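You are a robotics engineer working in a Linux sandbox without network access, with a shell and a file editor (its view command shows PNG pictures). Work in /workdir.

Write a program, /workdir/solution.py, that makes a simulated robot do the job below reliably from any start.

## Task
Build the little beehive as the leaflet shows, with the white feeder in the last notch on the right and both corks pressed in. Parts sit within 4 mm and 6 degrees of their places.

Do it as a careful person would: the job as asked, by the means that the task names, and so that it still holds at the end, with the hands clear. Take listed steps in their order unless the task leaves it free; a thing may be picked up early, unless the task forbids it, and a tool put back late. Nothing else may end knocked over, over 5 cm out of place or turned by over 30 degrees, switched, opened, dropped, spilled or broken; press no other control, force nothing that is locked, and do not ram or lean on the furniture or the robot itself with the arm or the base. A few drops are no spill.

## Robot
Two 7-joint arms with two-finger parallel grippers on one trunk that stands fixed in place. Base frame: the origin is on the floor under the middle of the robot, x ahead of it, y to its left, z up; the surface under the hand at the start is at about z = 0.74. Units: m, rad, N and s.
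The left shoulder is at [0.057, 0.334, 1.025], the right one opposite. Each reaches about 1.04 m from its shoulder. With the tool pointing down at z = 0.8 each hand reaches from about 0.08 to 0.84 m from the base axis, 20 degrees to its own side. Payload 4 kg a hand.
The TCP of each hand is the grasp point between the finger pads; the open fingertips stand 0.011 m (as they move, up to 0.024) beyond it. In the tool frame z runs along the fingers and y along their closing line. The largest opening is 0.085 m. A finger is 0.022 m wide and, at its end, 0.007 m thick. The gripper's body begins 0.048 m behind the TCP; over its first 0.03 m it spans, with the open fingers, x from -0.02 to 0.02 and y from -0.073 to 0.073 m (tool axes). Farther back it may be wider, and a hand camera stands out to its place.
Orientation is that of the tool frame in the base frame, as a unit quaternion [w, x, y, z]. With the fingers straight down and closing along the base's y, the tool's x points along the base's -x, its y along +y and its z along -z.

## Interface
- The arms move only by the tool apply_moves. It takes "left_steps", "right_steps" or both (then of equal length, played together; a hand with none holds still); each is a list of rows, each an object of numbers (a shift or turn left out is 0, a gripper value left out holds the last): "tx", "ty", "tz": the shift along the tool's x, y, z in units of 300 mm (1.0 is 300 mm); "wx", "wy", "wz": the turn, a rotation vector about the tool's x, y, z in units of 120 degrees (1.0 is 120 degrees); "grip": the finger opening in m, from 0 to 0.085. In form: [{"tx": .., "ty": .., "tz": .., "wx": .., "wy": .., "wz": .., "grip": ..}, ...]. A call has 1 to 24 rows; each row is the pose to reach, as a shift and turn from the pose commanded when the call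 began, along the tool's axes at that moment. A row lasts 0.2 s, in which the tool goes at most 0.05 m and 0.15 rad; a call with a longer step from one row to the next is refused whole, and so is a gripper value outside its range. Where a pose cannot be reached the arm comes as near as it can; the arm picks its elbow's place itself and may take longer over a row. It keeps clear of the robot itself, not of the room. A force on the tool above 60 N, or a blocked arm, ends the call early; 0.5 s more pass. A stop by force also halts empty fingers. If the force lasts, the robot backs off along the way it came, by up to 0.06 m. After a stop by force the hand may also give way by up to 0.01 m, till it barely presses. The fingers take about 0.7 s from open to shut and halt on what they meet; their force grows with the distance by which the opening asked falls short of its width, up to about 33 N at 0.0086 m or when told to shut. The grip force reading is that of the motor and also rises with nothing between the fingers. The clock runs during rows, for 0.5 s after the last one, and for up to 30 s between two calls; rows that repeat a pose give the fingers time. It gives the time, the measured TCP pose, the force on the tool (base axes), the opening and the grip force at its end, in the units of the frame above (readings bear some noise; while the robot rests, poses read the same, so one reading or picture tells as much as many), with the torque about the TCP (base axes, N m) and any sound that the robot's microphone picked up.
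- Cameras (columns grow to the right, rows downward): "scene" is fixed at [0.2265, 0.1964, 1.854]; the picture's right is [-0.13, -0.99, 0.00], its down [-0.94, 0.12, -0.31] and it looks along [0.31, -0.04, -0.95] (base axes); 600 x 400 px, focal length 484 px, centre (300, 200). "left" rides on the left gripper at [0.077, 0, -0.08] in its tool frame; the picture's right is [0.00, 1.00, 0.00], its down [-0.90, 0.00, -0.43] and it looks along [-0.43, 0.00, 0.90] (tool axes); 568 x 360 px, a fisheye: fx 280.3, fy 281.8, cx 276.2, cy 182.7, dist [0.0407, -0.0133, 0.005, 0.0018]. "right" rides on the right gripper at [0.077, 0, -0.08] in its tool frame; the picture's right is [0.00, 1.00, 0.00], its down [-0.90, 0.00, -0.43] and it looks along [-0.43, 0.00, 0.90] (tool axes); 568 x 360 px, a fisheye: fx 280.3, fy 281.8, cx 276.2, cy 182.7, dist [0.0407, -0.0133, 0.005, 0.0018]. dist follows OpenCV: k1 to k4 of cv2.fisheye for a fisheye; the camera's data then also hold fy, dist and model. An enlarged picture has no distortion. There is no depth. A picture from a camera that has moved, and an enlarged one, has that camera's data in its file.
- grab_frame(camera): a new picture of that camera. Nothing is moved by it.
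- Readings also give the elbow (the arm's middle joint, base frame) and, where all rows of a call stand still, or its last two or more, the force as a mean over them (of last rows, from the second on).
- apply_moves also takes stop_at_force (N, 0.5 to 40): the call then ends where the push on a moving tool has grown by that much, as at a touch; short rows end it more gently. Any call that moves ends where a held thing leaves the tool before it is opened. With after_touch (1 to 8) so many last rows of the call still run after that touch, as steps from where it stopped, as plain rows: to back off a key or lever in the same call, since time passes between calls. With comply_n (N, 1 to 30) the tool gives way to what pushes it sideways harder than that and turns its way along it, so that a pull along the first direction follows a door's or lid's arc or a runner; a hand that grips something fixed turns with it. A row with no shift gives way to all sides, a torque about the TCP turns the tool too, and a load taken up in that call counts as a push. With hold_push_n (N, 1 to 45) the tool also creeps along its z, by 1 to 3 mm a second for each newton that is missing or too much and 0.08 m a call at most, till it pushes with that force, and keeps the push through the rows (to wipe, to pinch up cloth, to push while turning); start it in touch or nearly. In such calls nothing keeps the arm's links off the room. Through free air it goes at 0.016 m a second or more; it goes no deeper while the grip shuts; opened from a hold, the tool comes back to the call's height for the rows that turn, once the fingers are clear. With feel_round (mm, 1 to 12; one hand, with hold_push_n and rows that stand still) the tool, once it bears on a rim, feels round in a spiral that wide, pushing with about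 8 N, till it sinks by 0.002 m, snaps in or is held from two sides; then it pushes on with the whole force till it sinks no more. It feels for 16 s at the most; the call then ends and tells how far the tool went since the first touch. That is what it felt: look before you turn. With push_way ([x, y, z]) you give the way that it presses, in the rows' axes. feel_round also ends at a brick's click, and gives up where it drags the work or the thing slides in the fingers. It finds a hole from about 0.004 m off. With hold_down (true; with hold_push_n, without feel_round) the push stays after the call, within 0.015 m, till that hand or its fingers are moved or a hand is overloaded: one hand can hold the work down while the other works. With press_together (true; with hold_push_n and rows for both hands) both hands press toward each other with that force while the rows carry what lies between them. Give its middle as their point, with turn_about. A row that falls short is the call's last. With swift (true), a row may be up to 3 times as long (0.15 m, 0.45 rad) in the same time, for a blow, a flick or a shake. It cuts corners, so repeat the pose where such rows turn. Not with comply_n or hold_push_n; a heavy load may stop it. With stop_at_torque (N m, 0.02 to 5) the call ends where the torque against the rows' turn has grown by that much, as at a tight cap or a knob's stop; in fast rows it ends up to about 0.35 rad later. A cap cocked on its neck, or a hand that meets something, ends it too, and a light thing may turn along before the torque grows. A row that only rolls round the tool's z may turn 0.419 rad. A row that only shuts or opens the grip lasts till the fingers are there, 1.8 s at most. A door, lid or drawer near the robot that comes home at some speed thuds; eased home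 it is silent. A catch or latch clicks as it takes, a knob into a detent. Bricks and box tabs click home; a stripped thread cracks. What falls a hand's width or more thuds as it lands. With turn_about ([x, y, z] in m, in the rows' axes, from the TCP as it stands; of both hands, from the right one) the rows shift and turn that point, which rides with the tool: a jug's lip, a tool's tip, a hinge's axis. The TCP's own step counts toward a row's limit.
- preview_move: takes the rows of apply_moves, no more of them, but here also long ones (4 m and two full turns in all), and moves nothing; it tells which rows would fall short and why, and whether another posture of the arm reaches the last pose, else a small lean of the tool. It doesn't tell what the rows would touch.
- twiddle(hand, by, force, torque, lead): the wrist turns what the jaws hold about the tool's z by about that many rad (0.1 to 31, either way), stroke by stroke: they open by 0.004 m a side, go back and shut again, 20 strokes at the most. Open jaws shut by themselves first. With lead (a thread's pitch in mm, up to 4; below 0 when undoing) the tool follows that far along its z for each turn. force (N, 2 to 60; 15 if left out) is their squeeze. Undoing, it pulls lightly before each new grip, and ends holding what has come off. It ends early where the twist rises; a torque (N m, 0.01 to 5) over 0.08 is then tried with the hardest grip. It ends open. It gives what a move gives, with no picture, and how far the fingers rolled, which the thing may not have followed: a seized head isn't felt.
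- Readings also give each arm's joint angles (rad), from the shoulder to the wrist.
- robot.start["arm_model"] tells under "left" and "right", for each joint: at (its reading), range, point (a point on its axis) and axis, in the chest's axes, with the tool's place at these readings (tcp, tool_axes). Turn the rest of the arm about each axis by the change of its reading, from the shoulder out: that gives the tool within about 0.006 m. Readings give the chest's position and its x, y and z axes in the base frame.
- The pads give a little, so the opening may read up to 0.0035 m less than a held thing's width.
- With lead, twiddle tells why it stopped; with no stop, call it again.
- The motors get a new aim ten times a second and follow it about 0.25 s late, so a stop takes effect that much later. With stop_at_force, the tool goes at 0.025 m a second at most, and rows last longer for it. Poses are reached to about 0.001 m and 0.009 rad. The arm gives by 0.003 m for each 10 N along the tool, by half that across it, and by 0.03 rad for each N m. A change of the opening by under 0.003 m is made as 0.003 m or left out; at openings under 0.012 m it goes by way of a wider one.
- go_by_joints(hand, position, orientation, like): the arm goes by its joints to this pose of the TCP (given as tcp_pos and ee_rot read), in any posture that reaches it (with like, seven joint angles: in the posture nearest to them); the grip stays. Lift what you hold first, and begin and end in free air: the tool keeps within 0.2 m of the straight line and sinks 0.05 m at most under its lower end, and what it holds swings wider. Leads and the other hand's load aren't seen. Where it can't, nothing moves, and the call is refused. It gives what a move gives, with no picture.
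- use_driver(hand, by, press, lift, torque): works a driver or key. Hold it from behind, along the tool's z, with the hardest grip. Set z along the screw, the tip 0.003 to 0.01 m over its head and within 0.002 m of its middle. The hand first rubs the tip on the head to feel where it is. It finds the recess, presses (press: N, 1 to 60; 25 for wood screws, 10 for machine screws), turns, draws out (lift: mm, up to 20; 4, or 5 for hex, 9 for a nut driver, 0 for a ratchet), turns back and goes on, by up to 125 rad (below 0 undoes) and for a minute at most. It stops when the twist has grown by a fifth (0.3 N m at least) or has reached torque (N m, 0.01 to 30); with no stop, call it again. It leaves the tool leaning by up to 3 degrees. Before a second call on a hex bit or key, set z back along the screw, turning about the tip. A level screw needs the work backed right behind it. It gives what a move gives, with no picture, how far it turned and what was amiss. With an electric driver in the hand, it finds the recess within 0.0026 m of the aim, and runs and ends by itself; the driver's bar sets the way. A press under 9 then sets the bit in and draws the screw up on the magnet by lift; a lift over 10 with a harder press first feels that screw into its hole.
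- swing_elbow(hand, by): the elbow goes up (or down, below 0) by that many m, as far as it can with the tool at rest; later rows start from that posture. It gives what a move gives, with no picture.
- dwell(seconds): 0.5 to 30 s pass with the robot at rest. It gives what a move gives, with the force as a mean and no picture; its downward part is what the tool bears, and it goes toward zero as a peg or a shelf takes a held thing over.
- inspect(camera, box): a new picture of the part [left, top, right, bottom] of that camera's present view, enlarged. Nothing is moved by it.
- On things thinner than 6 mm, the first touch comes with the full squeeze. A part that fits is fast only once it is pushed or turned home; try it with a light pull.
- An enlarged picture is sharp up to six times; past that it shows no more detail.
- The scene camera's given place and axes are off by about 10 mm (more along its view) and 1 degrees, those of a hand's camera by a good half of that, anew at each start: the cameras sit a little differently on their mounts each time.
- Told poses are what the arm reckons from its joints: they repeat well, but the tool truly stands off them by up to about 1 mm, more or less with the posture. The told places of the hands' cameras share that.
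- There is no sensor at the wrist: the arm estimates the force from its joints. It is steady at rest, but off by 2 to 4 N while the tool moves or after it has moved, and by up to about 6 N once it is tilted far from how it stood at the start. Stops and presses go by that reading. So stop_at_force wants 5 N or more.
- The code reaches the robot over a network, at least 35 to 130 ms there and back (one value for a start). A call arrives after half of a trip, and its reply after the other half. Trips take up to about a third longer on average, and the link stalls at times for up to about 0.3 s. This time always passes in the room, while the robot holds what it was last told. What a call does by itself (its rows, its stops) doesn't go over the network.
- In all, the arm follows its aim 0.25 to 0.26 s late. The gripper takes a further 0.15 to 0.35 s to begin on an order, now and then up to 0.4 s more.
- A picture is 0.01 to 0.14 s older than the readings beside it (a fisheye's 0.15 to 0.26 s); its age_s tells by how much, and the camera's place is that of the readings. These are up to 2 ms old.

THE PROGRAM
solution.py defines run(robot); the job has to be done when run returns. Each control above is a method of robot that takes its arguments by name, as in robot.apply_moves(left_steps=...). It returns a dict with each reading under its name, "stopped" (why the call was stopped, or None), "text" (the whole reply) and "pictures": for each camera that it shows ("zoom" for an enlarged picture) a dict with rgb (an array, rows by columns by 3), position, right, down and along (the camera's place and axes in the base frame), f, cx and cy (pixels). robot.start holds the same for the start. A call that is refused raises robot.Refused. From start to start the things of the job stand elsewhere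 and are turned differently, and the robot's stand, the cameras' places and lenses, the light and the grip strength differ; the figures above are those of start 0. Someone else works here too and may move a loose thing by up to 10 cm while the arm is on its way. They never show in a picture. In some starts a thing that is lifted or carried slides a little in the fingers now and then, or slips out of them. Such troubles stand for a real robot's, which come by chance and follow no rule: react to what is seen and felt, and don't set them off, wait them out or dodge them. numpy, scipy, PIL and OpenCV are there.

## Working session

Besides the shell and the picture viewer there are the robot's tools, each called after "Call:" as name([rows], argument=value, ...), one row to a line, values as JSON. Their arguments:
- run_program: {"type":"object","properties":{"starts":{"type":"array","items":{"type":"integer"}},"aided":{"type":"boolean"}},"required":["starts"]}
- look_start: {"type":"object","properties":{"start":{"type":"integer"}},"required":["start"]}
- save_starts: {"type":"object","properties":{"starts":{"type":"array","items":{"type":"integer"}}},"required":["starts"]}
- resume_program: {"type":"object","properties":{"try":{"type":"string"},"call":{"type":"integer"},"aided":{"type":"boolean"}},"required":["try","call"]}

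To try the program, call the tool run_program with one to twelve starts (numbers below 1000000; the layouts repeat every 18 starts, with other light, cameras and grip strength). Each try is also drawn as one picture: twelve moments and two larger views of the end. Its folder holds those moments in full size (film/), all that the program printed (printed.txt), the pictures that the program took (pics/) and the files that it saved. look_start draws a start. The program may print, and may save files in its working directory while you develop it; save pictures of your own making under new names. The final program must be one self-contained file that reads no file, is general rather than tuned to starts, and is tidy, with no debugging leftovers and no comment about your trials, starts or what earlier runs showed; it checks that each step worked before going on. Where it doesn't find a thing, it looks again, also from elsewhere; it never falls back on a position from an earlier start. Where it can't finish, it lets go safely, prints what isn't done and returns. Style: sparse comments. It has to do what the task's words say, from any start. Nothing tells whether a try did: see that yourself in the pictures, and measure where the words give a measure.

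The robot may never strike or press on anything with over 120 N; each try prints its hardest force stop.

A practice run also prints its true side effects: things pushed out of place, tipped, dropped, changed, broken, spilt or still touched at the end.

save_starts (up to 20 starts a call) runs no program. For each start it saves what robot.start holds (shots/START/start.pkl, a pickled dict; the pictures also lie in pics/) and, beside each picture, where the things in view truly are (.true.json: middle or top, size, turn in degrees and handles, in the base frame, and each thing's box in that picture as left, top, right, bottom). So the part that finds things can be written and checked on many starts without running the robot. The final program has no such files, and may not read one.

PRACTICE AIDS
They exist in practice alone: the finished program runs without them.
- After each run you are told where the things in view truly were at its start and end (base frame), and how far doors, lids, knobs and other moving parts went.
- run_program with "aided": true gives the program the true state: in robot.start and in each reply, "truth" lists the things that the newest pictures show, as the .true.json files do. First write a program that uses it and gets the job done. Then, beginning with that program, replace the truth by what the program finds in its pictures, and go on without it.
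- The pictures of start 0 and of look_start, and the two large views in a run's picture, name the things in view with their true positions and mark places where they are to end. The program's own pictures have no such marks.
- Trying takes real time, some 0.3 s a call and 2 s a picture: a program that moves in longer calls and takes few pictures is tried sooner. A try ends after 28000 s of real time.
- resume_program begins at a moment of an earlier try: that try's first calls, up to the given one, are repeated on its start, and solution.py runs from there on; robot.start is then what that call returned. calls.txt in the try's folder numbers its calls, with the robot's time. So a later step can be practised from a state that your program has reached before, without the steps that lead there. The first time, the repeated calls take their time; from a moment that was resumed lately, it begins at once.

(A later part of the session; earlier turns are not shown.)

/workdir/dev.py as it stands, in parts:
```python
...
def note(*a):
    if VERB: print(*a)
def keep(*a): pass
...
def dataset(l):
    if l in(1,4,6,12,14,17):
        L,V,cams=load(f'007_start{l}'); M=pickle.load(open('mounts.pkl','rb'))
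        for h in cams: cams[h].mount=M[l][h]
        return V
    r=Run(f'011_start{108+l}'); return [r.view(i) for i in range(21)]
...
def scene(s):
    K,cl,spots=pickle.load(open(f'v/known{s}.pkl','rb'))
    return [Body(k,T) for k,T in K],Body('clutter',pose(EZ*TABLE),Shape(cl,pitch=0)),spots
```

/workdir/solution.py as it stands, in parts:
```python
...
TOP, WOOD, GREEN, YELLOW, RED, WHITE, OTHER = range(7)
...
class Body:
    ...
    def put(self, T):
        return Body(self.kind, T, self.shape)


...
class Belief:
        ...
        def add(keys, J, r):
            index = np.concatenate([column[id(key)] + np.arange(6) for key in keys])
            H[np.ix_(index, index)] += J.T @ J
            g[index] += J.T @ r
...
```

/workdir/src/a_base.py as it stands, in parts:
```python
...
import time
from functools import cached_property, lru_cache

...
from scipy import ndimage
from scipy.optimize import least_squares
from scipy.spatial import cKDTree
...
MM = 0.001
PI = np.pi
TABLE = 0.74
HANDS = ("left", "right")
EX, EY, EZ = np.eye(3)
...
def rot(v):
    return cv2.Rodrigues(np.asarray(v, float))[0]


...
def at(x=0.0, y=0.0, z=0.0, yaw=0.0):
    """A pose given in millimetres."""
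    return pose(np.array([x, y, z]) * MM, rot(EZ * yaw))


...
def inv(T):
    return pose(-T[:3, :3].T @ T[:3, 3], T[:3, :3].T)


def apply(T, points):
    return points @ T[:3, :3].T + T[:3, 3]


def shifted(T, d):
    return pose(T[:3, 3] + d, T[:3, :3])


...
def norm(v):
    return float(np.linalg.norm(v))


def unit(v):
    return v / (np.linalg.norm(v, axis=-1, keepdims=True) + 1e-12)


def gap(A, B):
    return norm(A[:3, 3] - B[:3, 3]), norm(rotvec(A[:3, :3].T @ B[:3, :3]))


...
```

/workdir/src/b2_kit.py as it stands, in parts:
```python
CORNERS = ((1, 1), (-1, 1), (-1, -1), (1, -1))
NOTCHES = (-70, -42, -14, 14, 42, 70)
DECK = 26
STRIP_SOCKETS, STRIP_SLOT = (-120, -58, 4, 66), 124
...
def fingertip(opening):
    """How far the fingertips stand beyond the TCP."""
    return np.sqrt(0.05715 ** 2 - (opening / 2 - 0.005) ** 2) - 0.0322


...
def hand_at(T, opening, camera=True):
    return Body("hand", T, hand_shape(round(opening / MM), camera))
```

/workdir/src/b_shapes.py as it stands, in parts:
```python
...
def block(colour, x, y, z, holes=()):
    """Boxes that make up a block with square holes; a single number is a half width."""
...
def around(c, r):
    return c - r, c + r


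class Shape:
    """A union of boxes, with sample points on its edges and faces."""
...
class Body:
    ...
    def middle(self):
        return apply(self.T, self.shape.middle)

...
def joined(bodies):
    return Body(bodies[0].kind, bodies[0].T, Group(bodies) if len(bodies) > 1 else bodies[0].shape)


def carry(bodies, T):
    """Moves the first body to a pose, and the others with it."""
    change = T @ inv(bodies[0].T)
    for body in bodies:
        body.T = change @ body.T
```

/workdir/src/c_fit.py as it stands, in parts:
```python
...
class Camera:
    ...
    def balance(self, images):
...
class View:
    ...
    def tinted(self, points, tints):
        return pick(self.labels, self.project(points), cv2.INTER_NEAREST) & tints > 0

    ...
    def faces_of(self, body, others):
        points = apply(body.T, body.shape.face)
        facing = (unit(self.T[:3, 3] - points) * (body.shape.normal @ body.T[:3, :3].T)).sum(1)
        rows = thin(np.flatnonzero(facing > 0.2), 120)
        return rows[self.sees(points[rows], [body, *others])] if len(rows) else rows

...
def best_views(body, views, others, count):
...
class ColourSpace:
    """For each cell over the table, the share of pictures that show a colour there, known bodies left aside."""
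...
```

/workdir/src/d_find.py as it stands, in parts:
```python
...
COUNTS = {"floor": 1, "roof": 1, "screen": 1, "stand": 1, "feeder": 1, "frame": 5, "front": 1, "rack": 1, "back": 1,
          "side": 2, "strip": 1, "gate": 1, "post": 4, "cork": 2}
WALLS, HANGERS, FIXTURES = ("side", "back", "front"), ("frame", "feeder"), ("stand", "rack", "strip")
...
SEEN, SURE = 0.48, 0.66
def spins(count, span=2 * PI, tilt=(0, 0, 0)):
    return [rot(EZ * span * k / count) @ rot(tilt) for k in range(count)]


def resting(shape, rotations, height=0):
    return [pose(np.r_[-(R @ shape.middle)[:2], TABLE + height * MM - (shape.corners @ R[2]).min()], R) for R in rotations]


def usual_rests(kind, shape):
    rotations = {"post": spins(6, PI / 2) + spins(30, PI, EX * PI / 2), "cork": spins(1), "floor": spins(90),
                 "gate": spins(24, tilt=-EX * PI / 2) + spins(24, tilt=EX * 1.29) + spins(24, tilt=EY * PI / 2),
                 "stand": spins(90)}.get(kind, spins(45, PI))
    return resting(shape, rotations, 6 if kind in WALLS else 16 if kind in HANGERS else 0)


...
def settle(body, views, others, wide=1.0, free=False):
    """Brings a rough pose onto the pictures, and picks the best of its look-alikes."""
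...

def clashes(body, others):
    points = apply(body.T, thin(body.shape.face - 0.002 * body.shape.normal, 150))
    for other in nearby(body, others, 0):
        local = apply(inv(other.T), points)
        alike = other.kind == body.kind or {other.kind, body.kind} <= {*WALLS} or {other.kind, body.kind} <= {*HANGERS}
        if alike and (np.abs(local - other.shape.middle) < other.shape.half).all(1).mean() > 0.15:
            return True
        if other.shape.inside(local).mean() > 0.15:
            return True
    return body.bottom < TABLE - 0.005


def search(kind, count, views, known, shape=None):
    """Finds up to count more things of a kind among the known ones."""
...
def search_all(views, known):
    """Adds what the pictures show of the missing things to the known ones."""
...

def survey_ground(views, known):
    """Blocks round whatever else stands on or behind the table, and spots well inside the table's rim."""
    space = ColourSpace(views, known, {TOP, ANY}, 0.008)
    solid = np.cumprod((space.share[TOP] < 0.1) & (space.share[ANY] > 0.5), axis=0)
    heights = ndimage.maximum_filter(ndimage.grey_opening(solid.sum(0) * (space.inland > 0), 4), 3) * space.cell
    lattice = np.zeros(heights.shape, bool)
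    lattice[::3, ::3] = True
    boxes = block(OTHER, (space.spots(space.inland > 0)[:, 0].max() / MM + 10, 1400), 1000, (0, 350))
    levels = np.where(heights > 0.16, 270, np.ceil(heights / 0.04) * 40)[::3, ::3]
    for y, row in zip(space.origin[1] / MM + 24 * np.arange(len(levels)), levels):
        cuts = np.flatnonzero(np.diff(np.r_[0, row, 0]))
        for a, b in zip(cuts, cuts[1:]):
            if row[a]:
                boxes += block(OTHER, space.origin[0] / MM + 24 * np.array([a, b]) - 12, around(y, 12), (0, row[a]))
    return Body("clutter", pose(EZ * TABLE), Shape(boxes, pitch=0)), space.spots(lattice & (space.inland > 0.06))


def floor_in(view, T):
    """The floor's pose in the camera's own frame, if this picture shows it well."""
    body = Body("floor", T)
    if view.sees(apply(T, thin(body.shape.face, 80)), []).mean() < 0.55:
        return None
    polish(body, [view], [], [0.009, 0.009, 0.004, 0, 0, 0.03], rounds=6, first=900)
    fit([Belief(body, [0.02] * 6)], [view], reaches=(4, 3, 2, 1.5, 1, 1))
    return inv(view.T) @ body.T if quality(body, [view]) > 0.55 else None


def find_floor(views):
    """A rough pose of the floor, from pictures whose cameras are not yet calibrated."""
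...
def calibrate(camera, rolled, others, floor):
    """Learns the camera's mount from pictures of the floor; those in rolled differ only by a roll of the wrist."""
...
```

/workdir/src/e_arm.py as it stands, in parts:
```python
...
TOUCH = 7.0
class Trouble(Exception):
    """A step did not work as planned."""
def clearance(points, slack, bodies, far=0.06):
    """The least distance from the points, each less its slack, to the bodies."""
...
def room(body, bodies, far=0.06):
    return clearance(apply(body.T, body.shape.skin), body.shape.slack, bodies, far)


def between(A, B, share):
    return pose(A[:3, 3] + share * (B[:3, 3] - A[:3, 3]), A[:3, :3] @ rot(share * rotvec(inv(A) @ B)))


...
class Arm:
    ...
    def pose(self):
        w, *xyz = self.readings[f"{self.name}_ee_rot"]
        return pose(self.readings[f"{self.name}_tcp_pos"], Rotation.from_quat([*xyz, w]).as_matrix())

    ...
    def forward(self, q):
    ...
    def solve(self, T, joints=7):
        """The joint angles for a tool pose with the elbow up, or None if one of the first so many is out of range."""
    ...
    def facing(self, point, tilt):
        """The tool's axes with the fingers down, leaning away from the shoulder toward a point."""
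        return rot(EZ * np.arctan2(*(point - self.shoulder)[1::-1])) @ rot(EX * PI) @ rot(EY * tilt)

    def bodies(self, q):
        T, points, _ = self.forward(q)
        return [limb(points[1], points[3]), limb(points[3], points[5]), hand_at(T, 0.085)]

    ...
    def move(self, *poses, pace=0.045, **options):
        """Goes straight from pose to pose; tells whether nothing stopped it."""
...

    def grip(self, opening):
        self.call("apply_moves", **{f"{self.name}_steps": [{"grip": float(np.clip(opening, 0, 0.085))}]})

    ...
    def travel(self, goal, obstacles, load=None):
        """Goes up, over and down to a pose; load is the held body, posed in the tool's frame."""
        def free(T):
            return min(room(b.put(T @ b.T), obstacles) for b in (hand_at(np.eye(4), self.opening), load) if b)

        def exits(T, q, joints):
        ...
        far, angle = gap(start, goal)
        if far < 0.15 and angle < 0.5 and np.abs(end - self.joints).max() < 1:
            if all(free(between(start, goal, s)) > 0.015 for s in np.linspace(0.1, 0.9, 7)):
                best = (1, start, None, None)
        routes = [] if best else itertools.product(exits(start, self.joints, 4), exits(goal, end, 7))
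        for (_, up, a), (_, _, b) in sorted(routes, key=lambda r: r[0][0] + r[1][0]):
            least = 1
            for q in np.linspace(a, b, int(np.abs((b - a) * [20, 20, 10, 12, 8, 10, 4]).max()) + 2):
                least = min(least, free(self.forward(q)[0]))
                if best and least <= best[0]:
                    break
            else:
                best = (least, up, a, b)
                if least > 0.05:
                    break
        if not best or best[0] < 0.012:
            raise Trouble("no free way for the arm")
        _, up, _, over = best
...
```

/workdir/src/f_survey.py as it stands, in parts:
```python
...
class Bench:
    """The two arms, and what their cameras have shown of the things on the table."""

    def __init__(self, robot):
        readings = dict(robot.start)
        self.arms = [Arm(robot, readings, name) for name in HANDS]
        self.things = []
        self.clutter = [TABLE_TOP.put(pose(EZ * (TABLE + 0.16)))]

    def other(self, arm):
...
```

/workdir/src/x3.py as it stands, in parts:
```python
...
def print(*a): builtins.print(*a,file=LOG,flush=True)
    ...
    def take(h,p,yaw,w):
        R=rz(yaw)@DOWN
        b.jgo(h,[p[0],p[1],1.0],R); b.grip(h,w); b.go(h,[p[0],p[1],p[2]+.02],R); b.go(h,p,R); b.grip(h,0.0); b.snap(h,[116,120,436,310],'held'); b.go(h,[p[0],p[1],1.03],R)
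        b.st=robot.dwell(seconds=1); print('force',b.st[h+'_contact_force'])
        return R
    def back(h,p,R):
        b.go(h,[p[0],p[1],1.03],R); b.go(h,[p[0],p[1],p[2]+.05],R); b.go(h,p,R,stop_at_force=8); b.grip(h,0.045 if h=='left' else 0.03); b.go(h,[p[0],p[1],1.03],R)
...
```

View /workdir/v/m.png

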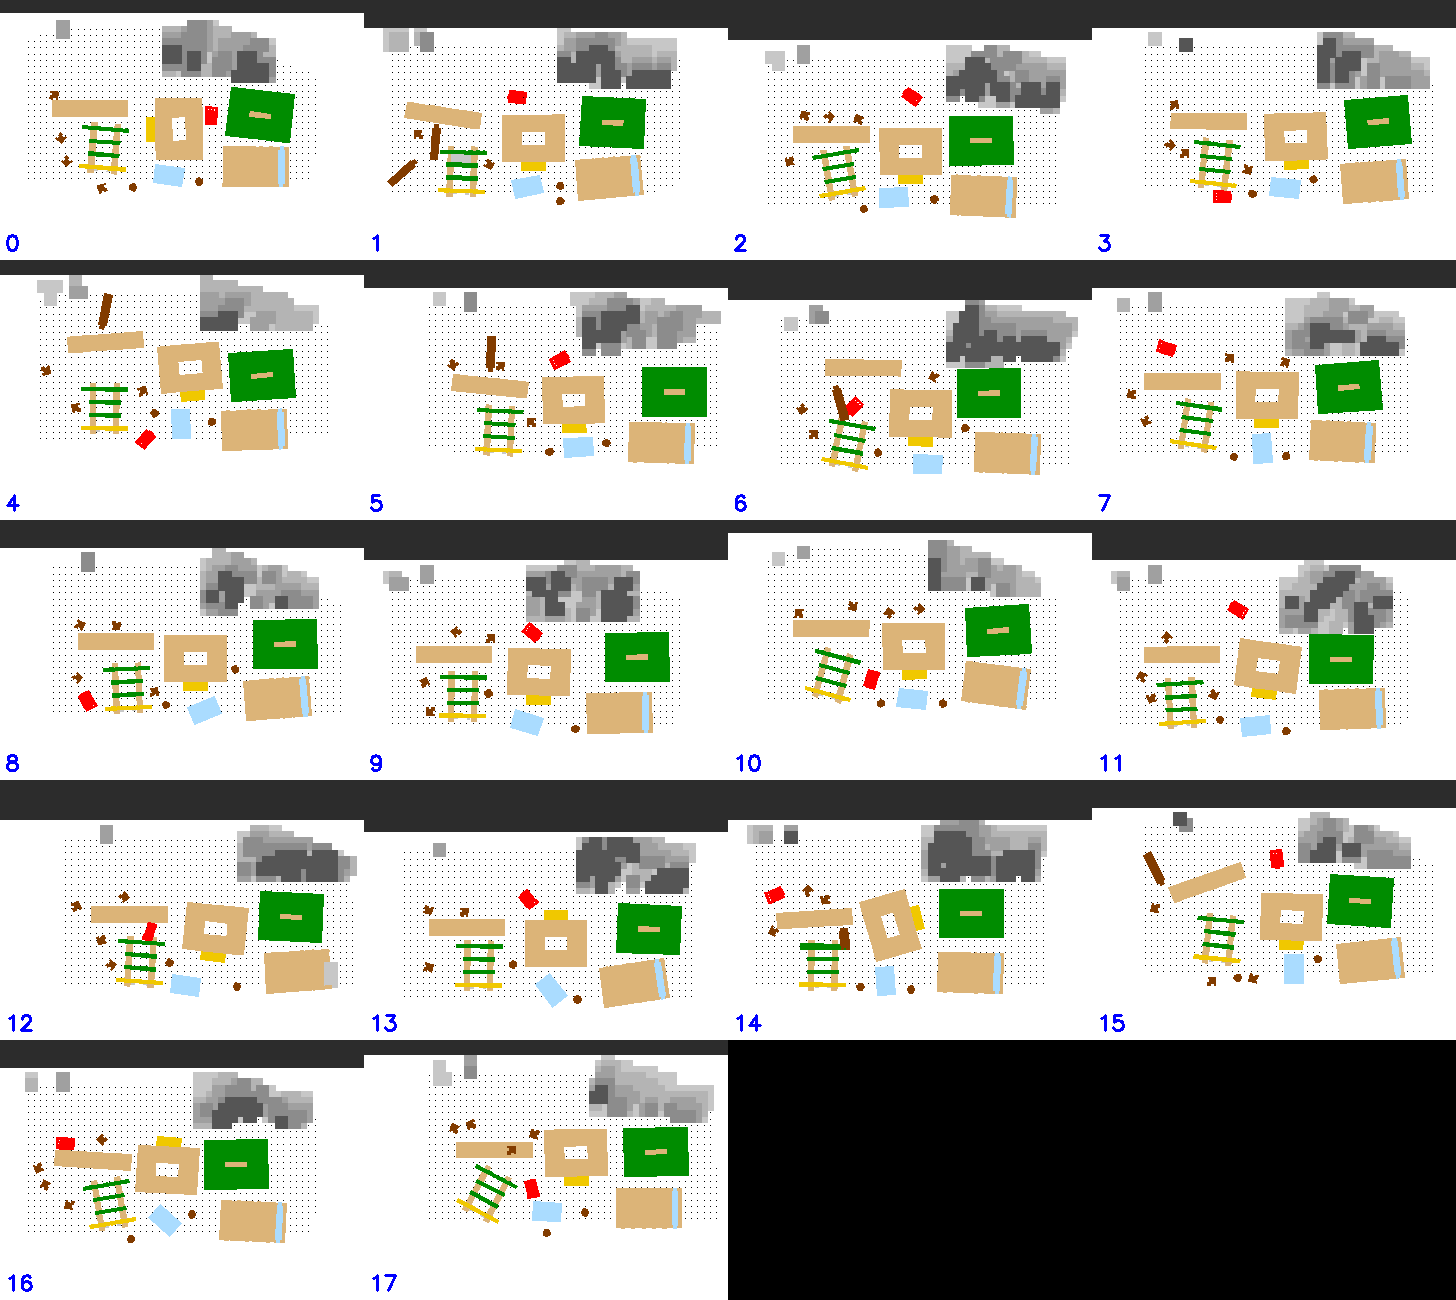

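```bash
cd /workdir; python3 - <<'E'
p='src/d_find.py'; s=open(p).read()
a=s.index("def survey_ground("); b=s.index("def floor_in(")
s=s[:a]+'''def survey_ground(views, known):
    """Blocks round whatever else stands on or behind the table, and spots well inside the table's rim."""
    space = ColourSpace(views, known, {TOP, ANY}, 0.008)
    solid = ((space.share[TOP] < 0.1) & (space.share[ANY] > 0.5))[:4].all(0) & (space.inland > 0)
    for body in known:
        local = apply(inv(body.T), space.spots(solid)) - body.shape.middle
        solid[solid] = (np.abs(local) > body.shape.half + 0.015).any(1)
    patches, count = ndimage.label(ndimage.binary_opening(solid, np.ones((4, 4))))
    boxes = block(OTHER, (space.spots(space.inland > 0)[:, 0].max() / MM + 10, 1400), 1000, (0, 350))
    for k in range(count):
        x, y, _ = space.spots(patches == k + 1).T / MM
        if np.ptp(y) < 250:
            boxes += block(OTHER, (x.min() - 15, x.max() + 15), (y.min() - 15, y.max() + 15), (0, 150))
            continue
        # The wide one is the leaflet, which leans back.
        for row, step in itertools.product(np.arange(y.min(), y.max() + 30, 60), range(5)):
            foot = x[np.abs(y - row) < 40].min()
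            boxes += block(OTHER, (foot + 30 * step, 1400), around(row, 30), (0, 55 * (step + 1)))
    lattice = np.zeros(solid.shape, bool)
    lattice[::4, ::4] = True
    return Body("clutter", pose(EZ * TABLE), Shape(boxes, pitch=0)), space.spots(lattice & (space.inland > 0.08))


'''+s[b:]
open(p,'w').write(s)

p='src/e_arm.py'; s=open(p).read()
s=s.replace('''        def free(T):
            return min(room(b.put(T @ b.T), obstacles) for b in (hand_at(np.eye(4), self.opening), load) if b)
''','''        carried = [b for b in (hand_at(np.eye(4), self.opening), load) if b]

        def free(T):
            return min(room(b.put(T @ b.T), obstacles) for b in carried)

        def height(T):
            return max(0.025, min(b.put(T @ b.T).bottom for b in carried) - TABLE - 0.11)
''')
s=s.replace('''                least = min(least, free(self.forward(q)[0]))
''','''                T = self.forward(q)[0]
                least = min(least, height(T), free(T))
''')
s=s.replace('''def between(A, B, share):''','''def backed(T, far):
    return shifted(T, -far * T[:3, 2])


def between(A, B, share):''')
s=s.replace('''    def grip(self, opening):''','''    def feel(self, *poses, pace=0.005, force=TOUCH):
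        return self.move(*poses, pace=pace, stop_at_force=force)

    def grip(self, opening):''')
open(p,'w').write(s)
p='src/a_base.py'; s=open(p).read()
s=s.replace("from functools import cached_property, lru_cache","from collections import namedtuple\nfrom functools import cached_property, lru_cache")
s=s.replace("import least_squares","import least_squares, linear_sum_assignment")
open(p,'w').write(s)
E
cat > src/f_bench.py <<'E'
# ---------------------------------------------------------------- the bench

LOOKOUTS = {"left": ((0.2, 0.62), (0.5, 0.62), (0.74, 0.52), (0.76, 0.28), (0.52, 0.4), (0.33, 0.36), (0.22, 0.12),
                     (0.42, 0.08), (0.62, 0.12)),
            "right": ((0.28, -0.54), (0.56, -0.5), (0.46, -0.3), (0.28, -0.16), (0.66, -0.14))}
TABLE_TOP = Body("table", pose(EZ * TABLE), Shape(block(OTHER, (-300, 1300), 1000, (-100, 0)), pitch=0))
OPEN = 0.085


class Bench:
    """The two arms, and what their cameras have shown of the things on the table."""

    def __init__(self, robot):
        readings = dict(robot.start)
        self.arms = [Arm(robot, readings, name) for name in HANDS]
        self.things, self.hive, self.spots = [], [], []
        self.clutter = TABLE_TOP.put(pose(EZ * (TABLE + 0.16)))

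    def other(self, arm):
        return self.arms[arm is self.arms[0]]

    def loose(self, kind):
        return [b for b in self.things if b.kind == kind and b not in self.hive]

    def without(self, *bodies):
        return [b for b in self.things if b not in bodies]

    def robot_parts(self, arm):
        other = self.other(arm)
        return [arm.column, other.column, *other.bodies(other.rest)]

    def park(self, arm):
        if np.abs(arm.joints - arm.rest)[:6].max() > 0.45:
            arm.travel(arm.forward(arm.rest)[0], [TABLE_TOP, self.clutter, *self.things])

    def go(self, arm, T, part=None):
        self.park(self.other(arm))
        load = part and part.put(inv(arm.pose) @ part.T)
        arm.travel(T, [TABLE_TOP, self.clutter, *self.robot_parts(arm), *self.without(part)], load)

    def look(self, arm):
        return arm.look(self.other(arm).bodies(self.other(arm).joints))

    def look_from(self, arm, spots):
        views = []
        for spot in spots:
            eye = np.array([*spot, 1.2])
            R = arm.facing(eye, 0.35)
            T = pose(eye - R @ [0.077, 0, -0.08], R)
            if arm.solve(T) is not None and room(hand_at(T, OPEN), [self.clutter, *self.robot_parts(arm)]) > 0.04:
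                self.go(arm, T)
                views.append(self.look(arm))
        return views

    def rolled_views(self, arm, floor):
        R = arm.facing(floor[:3, 3], 0.25)
        q = arm.solve(pose(floor[:3, 3] - 0.25 * R[:, 2], R))
        views = []
        for q[6] in (2.1, 0.7, -0.7, -2.1):
            self.go(arm, arm.forward(q)[0])
            views.append(self.look(arm))
        return views

    def survey(self):
        """Calibrates both cameras on the floor and finds everything on the table."""
        views, floor = [], None
        for arm in self.arms:
            for shift in ((0, 0), (0.04, -0.06), (-0.03, 0.06)):
                own = self.look_from(arm, np.add(LOOKOUTS[arm.name], shift))
                arm.camera.balance([v.rgb for v in own])
                floor = find_floor(own) if floor is None else floor
                rolled = [] if floor is None else self.rolled_views(arm, floor)
                floor = calibrate(arm.camera, rolled, own, floor) if rolled else None
                keep("camera", arm.name, arm.camera.mount, arm.camera.cast, floor)  # DEV
                if floor is not None:
                    break
            else:
                raise Trouble("the floor was not found")
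            views += own + rolled
        search_all(views, self.things)
        self.hive = self.loose("floor")
        if self.missing():
            views = self.recount(views=views)
        self.clutter, self.spots = survey_ground(views, self.things)
        keep("ground", list(zip(self.clutter.shape.lo, self.clutter.shape.hi, self.clutter.shape.colours)), self.spots)  # DEV

    def missing(self):
        return [kind for kind, count in COUNTS.items() if sum(b.kind == kind for b in self.things) < count]

    def forget_absent(self, views):
        """Drops the loose things that the pictures show not to be where they were."""
        gone = [b for b in self.without(*self.hive) if absent(b, views, self.without(b))]
        note("absent", [b.kind for b in gone]) if gone else None  # DEV
        self.things = self.without(*gone)
        return gone

    def find_hive(self, views):
        if not self.hive:
            return
        whole, rest = joined(self.hive), self.without(*self.hive)
        if absent(whole, views, rest) or len(best_views(whole, views, rest, 3)) == 3:
            found = [whole] if settle(whole, views, rest).quality > SEEN else search("floor", 1, views, rest, whole.shape)
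            if found:
                carry(self.hive, found[0].T)

    def recount(self, near=None, views=()):
        """Looks anew for what has moved or is missing: round a point first, then from all over."""
        rounds = [[(arm, np.add(LOOKOUTS[arm.name], shift)) for arm in self.arms] for shift in ((0.04, 0.07), (-0.04, -0.07))]
        if near is not None:
            ring = near[:2] + np.array([(-0.16, 0), (-0.03, 0.14), (0.1, 0.02), (-0.03, -0.14), (-0.02, 0)])
            rounds.insert(0, [(self.arms[int(near[1] < -0.05)], ring)])
        views = list(views)
        for arm, spots in itertools.chain(*rounds):
            views += self.look_from(arm, spots)
            self.forget_absent(views)
            self.find_hive(views)
            search_all(views, self.things)
            self.hive = self.hive or self.loose("floor")
            note("recount", self.missing())  # DEV
            if not self.missing():
                break
        return views


E
cat > src/g_plan.py <<'E'
# ---------------------------------------------------------------- choosing grasps and places

HOVER = 0.09
DEPTHS = {"screen": 4.5, "post": 14, "side": 120, "back": 120, "front": 120, "gate": 33.5, "frame": 100, "feeder": 100,
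          "roof": 26, "cork": 10.5}
SLOTS = {"screen": ("floor", 2, [at(0, 0, 21.5)]),
         "post": ("floor", 1, [at(97 * a, 68 * b, DECK, k * PI / 2) for k, (a, b) in enumerate(CORNERS)]),
         "side": ("floor", 2, [at(x, 0, DECK, PI / 2) for x in (100, -100)]),
         "back": ("floor", 2, [at(0, 71, DECK)]),
         "front": ("floor", 1, [at(0, -71, DECK)]),
         "gate": ("front", 1, [at(0, -6.4, 0)]),
         "frame": ("floor", 2, [at(x, 0, DECK + 99.5) for x in NOTCHES[:-1]]),
         "feeder": ("floor", 2, [at(NOTCHES[-1], 0, DECK + 99.5)]),
         "roof": ("floor", 2, [at(0, 0, 120)]),
         "cork": ("roof", 4, [at(70 * s, 34 * s, 23.5) for s in (1, -1)])}

Hold = namedtuple("Hold", "cost opening joints")
Job = namedtuple("Job", "cost arm grasp part place take leave")


class Grasp:
    def __init__(self, T, width, cost):
        self.T, self.width, self.cost = T, width, cost


def pinches(kind, point, across, width, depth, tilts, cost=0.0):
    """Grasps that close across a point of the part, with the fingertips up to depth beyond it."""
    part, found = Body(kind, np.eye(4)), []
    for tilt, sign in itertools.product(tilts, (1, -1)):
        y, z = sign * across, rot(across * np.radians(tilt)) @ -EZ
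        for less in range(6):
            T = pose((np.array(point) + (depth - less) * z) * MM - fingertip(width * MM) * z, np.c_[np.cross(y, z), y, z])
            hand = hand_at(T, (width + 3) * MM)
            if min(room(hand, [part]), room(part, [hand])) > 1.2 * MM:
                found.append(Grasp(T, width * MM, cost + 0.1 * less))
                break
    return found


@lru_cache(None)
def grasps(kind):
    steep, aslant = (-30, -15, 0, 15, 30), [s * a for a in (40, 50, 60, 75, 90, 105, 120, 135) for s in (1, -1)]
    if kind == "post":
        return [g for across, side in ((EX, EY), (EY, EX))
                for g in pinches(kind, 105 * EZ + 2 * side, across, 30, 12, steep)
                + pinches(kind, 95 * EZ, across, 30, 4, aslant, 0.3) + pinches(kind, 55 * EZ, across, 30, 4, aslant, 0.5)]
    if kind == "gate":
        return (pinches(kind, (0, -11, 59), EX, 17.8, 7, range(20, 130, 10))
                + pinches(kind, (0, -1.5, 56), EX, 45, 5, range(-130, 50, 10), 0.5)
                + pinches(kind, (0, -8.8, 59), EY, 17.6, 7, (*steep, *aslant), 0.3))
    if kind == "cork":
        return [g for R in spins(6, PI) for g in pinches(kind, (0, 0, 17), R[0], 30, 5, (-15, 0, 15))]
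    if kind in WALLS:
        return pinches(kind, (0, 0, 85), EY, 12, 10, steep)
    if kind in HANGERS:
        return pinches(kind, (0, 0, 9), EX, 11.8, 6.5, steep)
    return pinches(kind, (0, 0, 44), EY, 16, 7.5, steep) if kind == "roof" else pinches(kind, (0, 0, 11), EY, 11, 5.5, steep)


class Place:
    """Where a part is set down, in its host's frame, and the offsets (mm) at which it pauses on the way in."""

    def __init__(self, host, local, depth, stops=None):
        self.host, self.local = host, local
        self.stops = np.array(stops or [(0, 0, depth + more) for more in (28, 10, 3)]) * MM

    def aim(self, offset=(0, 0, 0)):
        return self.host.T @ pose(offset) @ self.local


def empty_slots(kind, hive):
    """For each slot of a kind that is still empty, the ways in which a part may sit in it."""
    holder, turns, poses = SLOTS[kind]
    host, slots = next(b for b in hive if b.kind == holder), []
    for T in poses:
        stops = None
        if kind == "gate":
            stops = [(0, -18, 65), (0, -4, 46), (0, 0.6, 37)]
        elif kind in HANGERS:
            inward = -2 * round(T[0, 3] / 0.1)
            stops = [(inward, 0, 125), (inward, 0, 38), (inward / 2, 0, 22), (0, 0, 13)]
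        if all(gap(host.T @ T, b.T)[0] > 0.012 for b in hive if b.kind == kind):
            slots.append([Place(host, T @ pose(R=R), DEPTHS[kind], stops) for R in spins(turns)])
    return slots


def stations(bench, part):
    """Places where a part can be set down to be taken anew."""
    places, others = [], [bench.clutter, *bench.without(part)]
    for strip in bench.loose("strip"):
        if part.kind == "gate":
            places += [Place(strip, at(STRIP_SLOT, 0, 8, a) @ at(0, 1.55), 22) for a in (PI / 2, -PI / 2)]
        if part.kind == "post":
            places += [Place(strip, at(x, 0, 30) @ pose(R=R), 14) for x in STRIP_SOCKETS for R in spins(4)]
        places = [p for p in places if room(part.put(p.aim()), bench.without(part, strip)) > 0.012]
    rests = [T for T in resting(part.shape, [R @ stable(part) for R in spins(8)])]
    taken = np.full((1, 3), 9.0)
    for spot in sorted(bench.spots, key=lambda p: norm(p[:2] - [0.45, part.middle[1]])):
        if len(taken) < 6 and np.linalg.norm(taken - spot, axis=1).min() > 0.08:
            poses = [shifted(T, spot * [1, 1, 0]) for T in rests] if clearance(spot[None], np.zeros(1), others) > 0.04 else []
            poses = [T for T in poses if room(part.put(T), others) > 0.02]
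            places += [Place(TABLE_TOP, inv(TABLE_TOP.T) @ T, 2) for T in poses]
            taken = np.vstack([taken, spot]) if poses else taken
    return places


def stable(part):
    """The nearest way in which the part can rest on the bare table."""
    R = part.T[:3, :3]
    ups = np.array([rest[2, :3] for rest in usual_rests(part.kind, part.shape)] + [EX, -EX, EY, -EY] * (part.kind == "post"))
    up = R @ ups[np.argmax(ups @ R[2])]
    return rot(unit(np.cross(up, EZ)) * np.arccos(min(up[2], 1))) @ R


def holds(bench, kind, T, rise, things, among=None):
    """How each arm and grasp can reach a part at a pose and lift it."""
    found, rooms = {}, {}
    obstacles = [TABLE_TOP, bench.clutter, *(arm.column for arm in bench.arms), *things]
    for arm, grasp in itertools.product(bench.arms, grasps(kind)) if among is None else among:
        tool = T @ grasp.T
        if tool[2, 2] > -0.5:
            continue
        way = [tool, backed(tool, HOVER), shifted(tool, rise * EZ)]
        joints = list(itertools.takewhile(lambda q: q is not None, map(arm.solve, way)))
        if len(joints) < 3 or np.ptp(joints, axis=0).max() > 0.9 or np.abs(joints)[:, 5].min() < 0.25:
            continue
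        if grasp not in rooms:
            rooms[grasp] = finger_room(way, grasp.width, obstacles)
        margin, opening = rooms[grasp]
        if margin > 0.4 * MM:
            spare = min((joints - arm.limits[:, 0]).min(), (arm.limits[:, 1] - joints).min(), np.min(joints, 0)[3] - 0.24)
            cost = grasp.cost + 2 * (1 + tool[2, 2]) + 0.006 / (margin + MM) + 0.06 / spare
            found[arm, grasp] = Hold(cost, opening, joints[0])
    return found


def finger_room(way, width, obstacles):
    """The hand's least clearance on its way in and out, and the opening that leaves the most."""
    tool, hover, lifted = way
    most = min(room(hand_at(T, width), obstacles, 0.012) for T in (tool, between(tool, lifted, 0.5), lifted))
    best = (0, 0)
    if most > 0 and room(hand_at(hover, OPEN), obstacles) > 0.01:
        for spare in (0.024, 0.016, 0.01, 0.007, 0.004):
            if spare / 2 > best[0] < most:
                hands = [hand_at(backed(tool, far), width + spare) for far in (0, 0.02, 0.05)]
                best = max(best, (min(room(hand, obstacles, min(most, spare / 2)) for hand in hands), width + spare))
    return best


def cheapest(jobs):
    return min(jobs, key=lambda job: job.cost, default=None)


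def pair_up(part, takes, place, leaves):
    return [Job(take.cost + leaves[key].cost + 0.05 * norm(take.joints - leaves[key].joints), *key, part, place,
                take.opening, leaves[key].opening) for key, take in takes.items() if key in leaves]


def lift_of(part):
    """How far a part has to rise to come clear of what it stands in."""
    return 0.045 if part.kind in WALLS and part.bottom < TABLE + 0.015 else DEPTHS[part.kind] * MM + 0.02


def plan(bench, parts, slots, later=None):
    """The next carry toward filling a slot, by way of a station if need be; later is the scene at the last carry."""
    def reach(place, things, among=None):
        return holds(bench, kind, place.aim(), place.stops[0, 2], things, among)
    kind = parts[0].kind
    takes = {part: holds(bench, kind, part.T, lift_of(part), bench.without(part)) for part in parts}
    astray = [part for part in parts if any(gap(part.T, slot[0].aim())[0] < 0.02 for slot in slots)]
    leaves = {place: reach(place, later or bench.without(*astray)) for slot in slots for place in slot}
    jobs = [[cheapest(job for place in slot for job in pair_up(part, takes[part], place, leaves[place])) for slot in slots]
            for part in astray or parts]
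    costs = np.array([[job.cost if job else 99 for job in row] for row in jobs])
    direct = cheapest(jobs[i][j] for i, j in zip(*linear_sum_assignment(costs)) if jobs[i][j])
    if direct:
        return direct
    detours, onward = [], [key for found in leaves.values() for key in found]
    for part in filter(takes.get, astray or parts):
        for station in stations(bench, part):
            first = cheapest(pair_up(part, takes[part], station, reach(station, bench.without(part), takes[part])))
            if first and max(gap(part.T, station.aim()) / np.array([0.03, 0.5])) > 1:
                again = reach(station, later or bench.without(part), dict.fromkeys(onward))
                second = cheapest(job for place in leaves for job in pair_up(part, again, place, leaves[place]))
                detours.append(first._replace(cost=first.cost + (second.cost if second else 50) + (station.host is TABLE_TOP)))
    return cheapest(detours)


E
python3 - <<'E'
p='/workdir/src/d_find.py'; s=open(p).read()
s=s.replace('''def clashes(body, others):''','''def absent(body, views, others):
    """Whether the pictures show other colours where the body should be."""
    votes = [view.tinted(apply(body.T, body.shape.face[None, rows]), body.shape.tint[rows])[0]
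             for view in views for rows in [view.faces_of(body, others)] if len(rows) > 15]
    return bool(votes) and np.concatenate(votes).mean() < 0.5


def clashes(body, others):''')
open(p,'w').write(s)
E
cat > t12.py <<'E'
exec(open('dev.py').read())
import types
def ghosts(b):
    g=[Body(k,b.hive[0].T@T) for k in('post',*WALLS) for T in SLOTS[k][2]]
    return g,[x for x in b.things if x.kind not in('screen','post','gate',*WALLS)]+g
def tl(T): return int(round(np.degrees(np.arccos(-T[2,2]))))
for s in map(int,sys.argv[1:]):
    b=Bench(types.SimpleNamespace(start=pickle.load(open(f'shots/{s}/start.pkl','rb'))))
    b.things,b.clutter,b.spots=scene(s); b.hive=b.loose('floor'); out=[]; t0=time.time()
    def do(job,slots):
        fin=any(job.place in sl for sl in slots)
        if job.cost>2.6 and job.part.kind not in HANGERS or not fin or job.cost>7: out.append(f"{job.part.kind}{'' if fin else '>'+job.place.host.kind}:{job.arm.name[0]}{job.cost:.1f}[{tl(job.part.T@job.grasp.T)},{tl(job.place.aim()@job.grasp.T)},w{job.grasp.width*1000:.0f}+{(job.take-job.grasp.width)*1000:.0f}]")
        job.part.T=job.place.aim()
        if fin: b.hive.append(job.part)
    g,later=ghosts(b); sl=empty_slots('gate',g)
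    job=plan(b,b.loose('gate'),sl,later)
    if job and job.place not in sl[0] and job.cost<20: do(job,sl)
    else: out.append(f'early:{job and round(job.cost,1)}')
    for kind in SLOTS:
        for n in range(9):
            sl=empty_slots(kind,b.hive)
            if not sl: break
            job=b.loose(kind) and plan(b,b.loose(kind),sl[:1] if kind=='frame' else sl)
            if not job: out.append('FAIL-'+kind); break
            do(job,sl)
    print(s,f'{time.time()-t0:.0f}s',*out,flush=True)
E
cat > t13.py <<'E'
exec(open('dev.py').read())
for s in range(18):
    V=dataset(s); K,_,_=scene(s)
    if s==13: K.append(Body('post',pose([.221,.367,.754],rot(EZ*0.4))))
    cl,spots=survey_ground(V,K)
    pickle.dump(([(b.kind,b.T) for b in K],list(zip(cl.shape.lo,cl.shape.hi,cl.shape.colours)),spots),open(f'v/known{s}.pkl','wb'))
E
python3 t13.py; (python3 t12.py 0 1 2 3 4 5 6 7 8 > v/o1 2>&1 &) ; python3 t12.py 9 10 11 12 13 14 15 16 17 > v/o2 2>&1; sleep 20; cat v/o1 v/o2
```

```text
0 14s early:4.6 side:l2.9[30,30,w12+24] FAIL-gate cork:r3.1[0,0,w30+24] cork:l3.3[0,0,w30+24]
1 31s early:53.3 post:l3.4[40,50,w30+24] post>table:l53.5[15,15,w30+24] post>strip:l4.9[40,50,w30+24] gate>strip:l53.5[44,30,w45+16] gate>strip:l52.2[0,0,w45+24] gate>strip:l52.2[0,0,w45+24] gate>strip:l52.2[0,0,w45+24] gate>strip:l52.2[0,0,w45+24] gate>strip:l52.2[0,0,w45+24] gate>strip:l52.2[0,0,w45+24] gate>strip:l52.2[0,0,w45+24] gate>strip:l52.2[0,0,w45+24] cork:l3.1[0,0,w30+24] cork:l3.2[0,0,w30+24]
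2 42s early:53.6 gate>table:r54.2[16,16,w45+24] gate>table:l54.0[6,6,w45+10] gate>table:l53.2[6,6,w45+24] gate>table:l53.2[6,6,w45+24] gate>table:l53.2[6,6,w45+24] gate>table:l53.2[6,6,w45+24] gate>table:l53.2[6,6,w45+24] gate>table:l53.2[6,6,w45+24] gate>table:l53.2[6,6,w45+24] cork:l3.1[0,0,w30+24] cork:r3.1[0,0,w30+24]
3 12s early:None FAIL-gate cork:r3.1[0,0,w30+24] cork:l3.3[0,0,w30+24]
4 118s early:53.2 post>table:l9.9[30,30,w30+24] post:l5.4[30,60,w30+24] side:l2.9[30,30,w12+24] back>table:l52.1[0,0,w12+24] back>table:l52.1[0,0,w12+24] back>table:l52.1[0,0,w12+24] back>table:l52.1[0,0,w12+24] back>table:l52.1[0,0,w12+24] back>table:l52.1[0,0,w12+24] back>table:l52.1[0,0,w12+24] back>table:l52.1[0,0,w12+24] back>table:l52.1[0,0,w12+24] gate>table:r53.2[4,4,w45+24] gate>table:r53.1[4,4,w45+24] gate>table:r53.1[4,4,w45+24] gate>table:r53.1[4,4,w45+24] gate>table:r53.1[4,4,w45+24] gate>table:r53.1[4,4,w45+24] gate>table:r53.1[4,4,w45+24] gate>table:r53.1[4,4,w45+24] gate>table:r53.1[4,4,w45+24] cork:l3.2[0,0,w30+24] cork>table:l52.1[0,0,w30+24] cork>table:l52.1[0,0,w30+24] cork>table:l52.1[0,0,w30+24] cork>table:l52.1[0,0,w30+24] cork>table:l52.1[0,0,w30+24] cork>table:l52.1[0,0,w30+24] cork>table:l52.1[0,0,w30+24] cork>table:l52.1[0,0,w30+24]
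5 15s early:53.5 post>table:l6.6[15,15,w30+24] post:l3.4[40,50,w30+24] FAIL-gate cork:l3.1[0,0,w30+24] cork:r3.1[0,0,w30+24]
6 43s early:None post>strip:l5.0[13,60,w30+24] gate>table:l53.2[4,4,w45+24] gate>table:l53.2[4,4,w45+24] gate>table:l53.2[4,4,w45+24] gate>table:l53.1[4,4,w45+24] gate>table:l53.1[4,4,w45+24] gate>table:l53.1[4,4,w45+24] gate>table:l53.1[4,4,w45+24] gate>table:l53.1[4,4,w45+24] gate>table:l53.1[4,4,w45+24] cork:r3.1[0,0,w30+24] FAIL-cork
7 26s early:53.2 gate>strip:l53.2[33,40,w45+24] gate>strip:l52.2[0,0,w45+24] gate>strip:l52.2[0,0,w45+24] gate>strip:l52.2[0,0,w45+24] gate>strip:l52.2[0,0,w45+24] gate>strip:l52.2[0,0,w45+24] gate>strip:l52.2[0,0,w45+24] gate>strip:l52.2[0,0,w45+24] gate>strip:l52.2[0,0,w45+24] cork:l3.1[0,0,w30+24] cork:r3.2[0,0,w30+24]
8 24s early:53.5 gate>table:l53.2[4,4,w45+24] gate>table:l53.1[4,4,w45+24] gate>table:l53.1[4,4,w45+24] gate>table:l53.1[4,4,w45+24] gate>table:l53.1[4,4,w45+24] gate>table:l53.1[4,4,w45+24] gate>table:l53.1[4,4,w45+24] gate>table:l53.1[4,4,w45+24] gate>table:l53.1[4,4,w45+24] cork:r3.1[0,0,w30+24] FAIL-cork
9 27s early:53.4 gate>table:l53.9[16,16,w45+16] gate>table:l53.6[16,16,w45+24] gate>table:r53.3[6,6,w45+24] gate>table:r53.1[4,4,w45+24] gate>table:r53.1[4,4,w45+24] gate>table:r53.1[4,4,w45+24] gate>table:r53.1[4,4,w45+24] gate>table:r53.1[4,4,w45+24] gate>table:r53.1[4,4,w45+24] cork:l3.1[0,0,w30+24] cork:l3.2[0,0,w30+24]
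10 36s early:53.3 gate>table:r53.3[4,4,w45+24] gate>table:r53.2[4,4,w45+24] gate>table:r53.2[4,4,w45+24] gate>table:r53.2[4,4,w45+24] gate>table:r53.2[4,4,w45+24] gate>table:r53.2[4,4,w45+24] gate>table:r53.2[4,4,w45+24] gate>table:r53.2[4,4,w45+24] gate>table:r53.2[4,4,w45+24] cork:l3.1[0,0,w30+24] cork:r3.5[0,0,w30+24]
11 39s early:53.4 gate>table:l53.4[6,6,w45+24] gate>table:l53.2[6,6,w45+24] gate>table:l53.2[6,6,w45+24] gate>table:l53.2[6,6,w45+24] gate>table:l53.2[6,6,w45+24] gate>table:l53.2[6,6,w45+24] gate>table:l53.2[6,6,w45+24] gate>table:l53.2[6,6,w45+24] gate>table:l53.2[6,6,w45+24] cork:r3.1[0,0,w30+24] cork:l3.1[0,0,w30+24]
12 14s early:None FAIL-gate FAIL-feeder cork:l3.1[0,0,w30+24] cork:r3.3[0,0,w30+24]
13 37s early:53.3 gate>table:l53.4[4,4,w45+24] gate>table:r53.1[4,4,w45+24] gate>table:r53.1[4,4,w45+24] gate>table:r53.1[4,4,w45+24] gate>table:r53.1[4,4,w45+24] gate>table:r53.1[4,4,w45+24] gate>table:r53.1[4,4,w45+24] gate>table:r53.1[4,4,w45+24] gate>table:r53.1[4,4,w45+24] cork:l3.1[0,0,w30+24] cork>table:r5.6[15,15,w30+24] cork:r3.1[0,0,w30+24]
14 35s early:53.2 gate>table:l53.1[3,4,w45+24] gate>table:l53.1[4,4,w45+24] gate>table:l53.1[4,4,w45+24] gate>table:l53.1[4,4,w45+24] gate>table:l53.1[4,4,w45+24] gate>table:l53.1[4,4,w45+24] gate>table:l53.1[4,4,w45+24] gate>table:l53.1[4,4,w45+24] gate>table:l53.1[4,4,w45+24] cork:r3.1[0,0,w30+24] cork:l3.2[0,0,w30+24]
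15 20s early:53.2 post>table:l6.6[15,15,w30+24] post:l3.4[40,50,w30+24] gate>strip:l53.3[24,50,w45+16] gate>strip:l9.4[0,0,w45+24] gate:l5.5[60,60,w18+24] cork:r3.1[0,0,w30+24] cork:l3.8[0,0,w30+24]
16 13s early:None FAIL-gate cork:l3.4[0,0,w30+24] cork:l3.4[0,0,w30+24]
17 146s early:55.6 back>table:l52.1[0,0,w12+24] back>table:l52.1[0,0,w12+24] back>table:l52.1[0,0,w12+24] back>table:l52.1[0,0,w12+24] back>table:l52.1[0,0,w12+24] back>table:l52.1[0,0,w12+24] back>table:l52.1[0,0,w12+24] back>table:l52.1[0,0,w12+24] back>table:l52.1[0,0,w12+24] gate>table:r53.3[7,6,w45+16] gate>table:l53.1[4,4,w45+24] gate>table:r53.1[4,4,w45+24] gate>table:r53.1[4,4,w45+24] gate>table:r53.1[4,4,w45+24] gate>table:r53.1[4,4,w45+24] gate>table:r53.1[4,4,w45+24] gate>table:r53.1[4,4,w45+24] gate>table:r53.1[4,4,w45+24] cork:l3.4[0,0,w30+24] cork>table:r52.1[0,0,w30+24] cork>table:l52.1[0,0,w30+24] cork>table:l52.1[0,0,w30+24] cork>table:l52.1[0,0,w30+24] cork>table:l52.1[0,0,w30+24] cork>table:l52.1[0,0,w30+24] cork>table:l52.1[0,0,w30+24] cork>table:l52.1[0,0,w30+24]
```

```bash
cd /workdir; cat > t14.py <<'E'
exec(open('t12.py').read().split('for s in map')[0])
for s in map(int,sys.argv[1:]):
    b=Bench(types.SimpleNamespace(start=pickle.load(open(f'shots/{s}/start.pkl','rb'))))
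    b.things,b.clutter,b.spots=scene(s); b.hive=b.loose('floor')
    a=b.arms[0]
    if s==2: print(a.limits.T,a.lengths,a.shoulder,a.offset,a.signs)
    g,later=ghosts(b); P=empty_slots('gate',g)[0][0]
    for G in grasps('gate'):
        if abs(G.width-.0178)>1e-5 or G.T[2,2]>-0.3: continue
        tool=P.aim()@G.T; way=[tool,backed(tool,HOVER),shifted(tool,.065*EZ)]
        print(s,tl(tool),'cam out' if G.T[1,0]<0 else 'cam in ',round(G.cost,1),np.array(finger_room(way,G.width,later))*1000,*[a.solve(tool,0) for a in b.arms])
E
python3 t14.py 2 13
```

```text
[[-3.05 -2.2  -3.05  0.03 -3.05 -2.04 -3.05]
 [ 3.05  2.2   3.05  2.53  3.05  2.04  3.05]] [0.42 0.31 0.31] [0.06 0.33 1.02] -0.0014779293657867787 [-1.  1.  1.  1.  1.  1.  1.]
2 60 cam in  0.5 [ 5.17 41.8 ] [1.28 0.84 0.   2.36 1.9  1.07 3.07] [ 1.35  0.86 -0.    2.06  1.67  1.01 -2.89]
2 60 cam out 0.5 [ 5.17 41.8 ] [ 1.28  0.84  0.    2.36  1.9   1.07 -0.07] [ 1.35  0.86 -0.    2.06  1.67  1.01  0.25]
2 70 cam in  0.4 [ 5.51 41.8 ] [1.35 1.02 0.   2.35 1.86 1.28 2.91] [ 1.41  1.   -0.    2.05  1.7   1.21 -3.04]
2 70 cam out 0.4 [ 5.51 41.8 ] [ 1.35  1.02  0.    2.35  1.86  1.28 -0.23] [ 1.41  1.   -0.    2.05  1.7   1.21  0.1 ]
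13 60 cam in  0.5 [ 5.17 41.8 ] None None
13 60 cam out 0.5 [ 5.17 41.8 ] None None
13 70 cam in  0.4 [ 5.51 41.8 ] None None
13 70 cam out 0.4 [ 5.51 41.8 ] None None
```

```bash
cd /workdir; python3 - <<'E'
p='src/g_plan.py'; s=open(p).read()
a=s.index("def pinches("); b=s.index("class Place:")
s=s[:a]+'''def pinches(point, across, width, depth, tilts, cost=0.0, base=None):
    """Grasps that close across a point, reaching depth beyond it, or down to just short of a base plane through it."""
    found = []
    for tilt, sign in itertools.product(tilts, (1, -1)):
        y, z = sign * across, rot(across * np.radians(tilt)) @ -EZ
        tip = np.array(point) + depth * z
        if base is not None:
            tip += (2 + 10.5 * norm(np.cross(z, base)) - depth * z @ base) * base
        found.append(Grasp(pose(tip * MM - fingertip(width * MM) * z, np.c_[np.cross(y, z), y, z]), width * MM, cost))
    return found


@lru_cache(None)
def grasps(kind):
    steep, aslant = (-30, -15, 0, 15, 30), [s * a for a in (40, 50, 60, 75, 90, 105, 120, 135) for s in (1, -1)]
    if kind == "post":
        found = [g for across, side in ((EX, EY), (EY, EX)) for g in pinches(105 * EZ + 2 * side, across, 30, 12, steep)
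                 + pinches(95 * EZ, across, 30, 4, aslant, 0.3) + pinches(55 * EZ, across, 30, 4, aslant, 0.5)]
    elif kind == "gate":
        found = (pinches((0, -3.1, 59), EX, 17.8, 8, range(10, 130, 10), 0, -EY)
                 + pinches((0, -6.5, 59), EX, 17.8, 8, (0, 5), 0.5, -EY)
                 + pinches((0, -1.5, 56), EX, 45, 5, range(-130, 50, 10), 0.5)
                 + pinches((0, -8.8, 59), EY, 17.6, 7, (*steep, *aslant), 0.3))
    elif kind == "cork":
        found = [g for R in spins(6, PI) for g in pinches(10.5 * EZ, R[0], 30, 7, (*steep, -45, 45), 0, EZ)]
    elif kind in WALLS:
        found = pinches(85 * EZ, EY, 12, 10, steep) + pinches(86 * EZ, EY, 12, 8, aslant[:4])
    elif kind in HANGERS:
        found = pinches(0.5 * EZ, EX, 11.8, 9, steep, 0, EZ)
    else:
        height, width = (34.5, 16) if kind == "roof" else (3.6, 11)
        found = pinches(height * EZ, EY, width, 9, steep, 0, EZ)
    part = Body(kind, np.eye(4))
    hands = [hand_at(grasp.T, grasp.width + 3 * MM) for grasp in found]
    return [grasp for grasp, hand in zip(found, hands) if min(room(hand, [part]), room(part, [hand])) > MM]


'''+s[b:]
open(p,'w').write(s)
s=open('t12.py').read()
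s=s.replace("if job.cost>2.6 and","if job.cost>3.5 and").replace("if not job: out.append('FAIL-'+kind); break","if not job or job.cost>50 and n>4+0*n or job.cost>50 and kind!='post' and n>0: out.append('FAIL-'+kind); break")
open('t12.py','w').write(s)
E
(python3 t12.py 0 1 2 3 4 5 6 7 8 > v/o1 2>&1 &) ; python3 t12.py 9 10 11 12 13 14 15 16 17 > v/o2 2>&1; sleep 20; cat v/o1 v/o2
```

```text
0 21s early:3.4 FAIL-side FAIL-gate
1 32s gate>strip:l5.3[34,40,w45+24] post>table:l53.5[15,15,w30+24] post>strip:l4.9[40,50,w30+24]
2 35s early:53.6 gate>table:r54.2[16,16,w45+24] FAIL-gate
3 21s early:None FAIL-gate
4 25s early:53.2 post>table:l9.9[30,30,w30+24] post:l5.4[30,60,w30+24] side>table:l3.5[0,0,w12+24] back>table:l52.1[0,0,w12+24] FAIL-back gate>table:r53.2[4,4,w45+24] FAIL-gate
5 23s early:53.5 post>table:l6.6[15,15,w30+24] FAIL-gate
6 32s early:None post>strip:l5.0[13,60,w30+24] gate>strip:l5.4[24,50,w45+24] cork:r4.4[45,45,w30+16]
7 27s gate>strip:l6.1[43,30,w45+24]
8 23s early:53.5 gate>strip:l6.3[24,50,w45+24] cork:r4.9[45,45,w30+24]
9 25s gate>strip:l6.7[34,40,w45+16]
10 27s early:53.3 gate>table:r53.3[4,4,w45+24] gate>strip:l6.5[24,50,w45+24]
11 36s early:53.4 gate>table:l53.4[6,6,w45+24] gate>strip:l5.8[14,60,w45+24]
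12 22s early:None FAIL-gate FAIL-feeder
13 29s early:53.3 gate>strip:l6.1[14,60,w45+24]
14 30s early:53.2 gate>strip:l5.8[33,40,w45+24]
15 31s early:53.2 post>table:l6.6[15,15,w30+24] gate>strip:l53.3[24,50,w45+16] gate>strip:l5.8[0,0,w45+24]
16 21s early:None FAIL-gate
17 26s early:55.6 back>table:l52.1[0,0,w12+24] FAIL-back gate>table:r53.3[7,6,w45+16] gate>strip:l5.5[24,50,w45+24]
```

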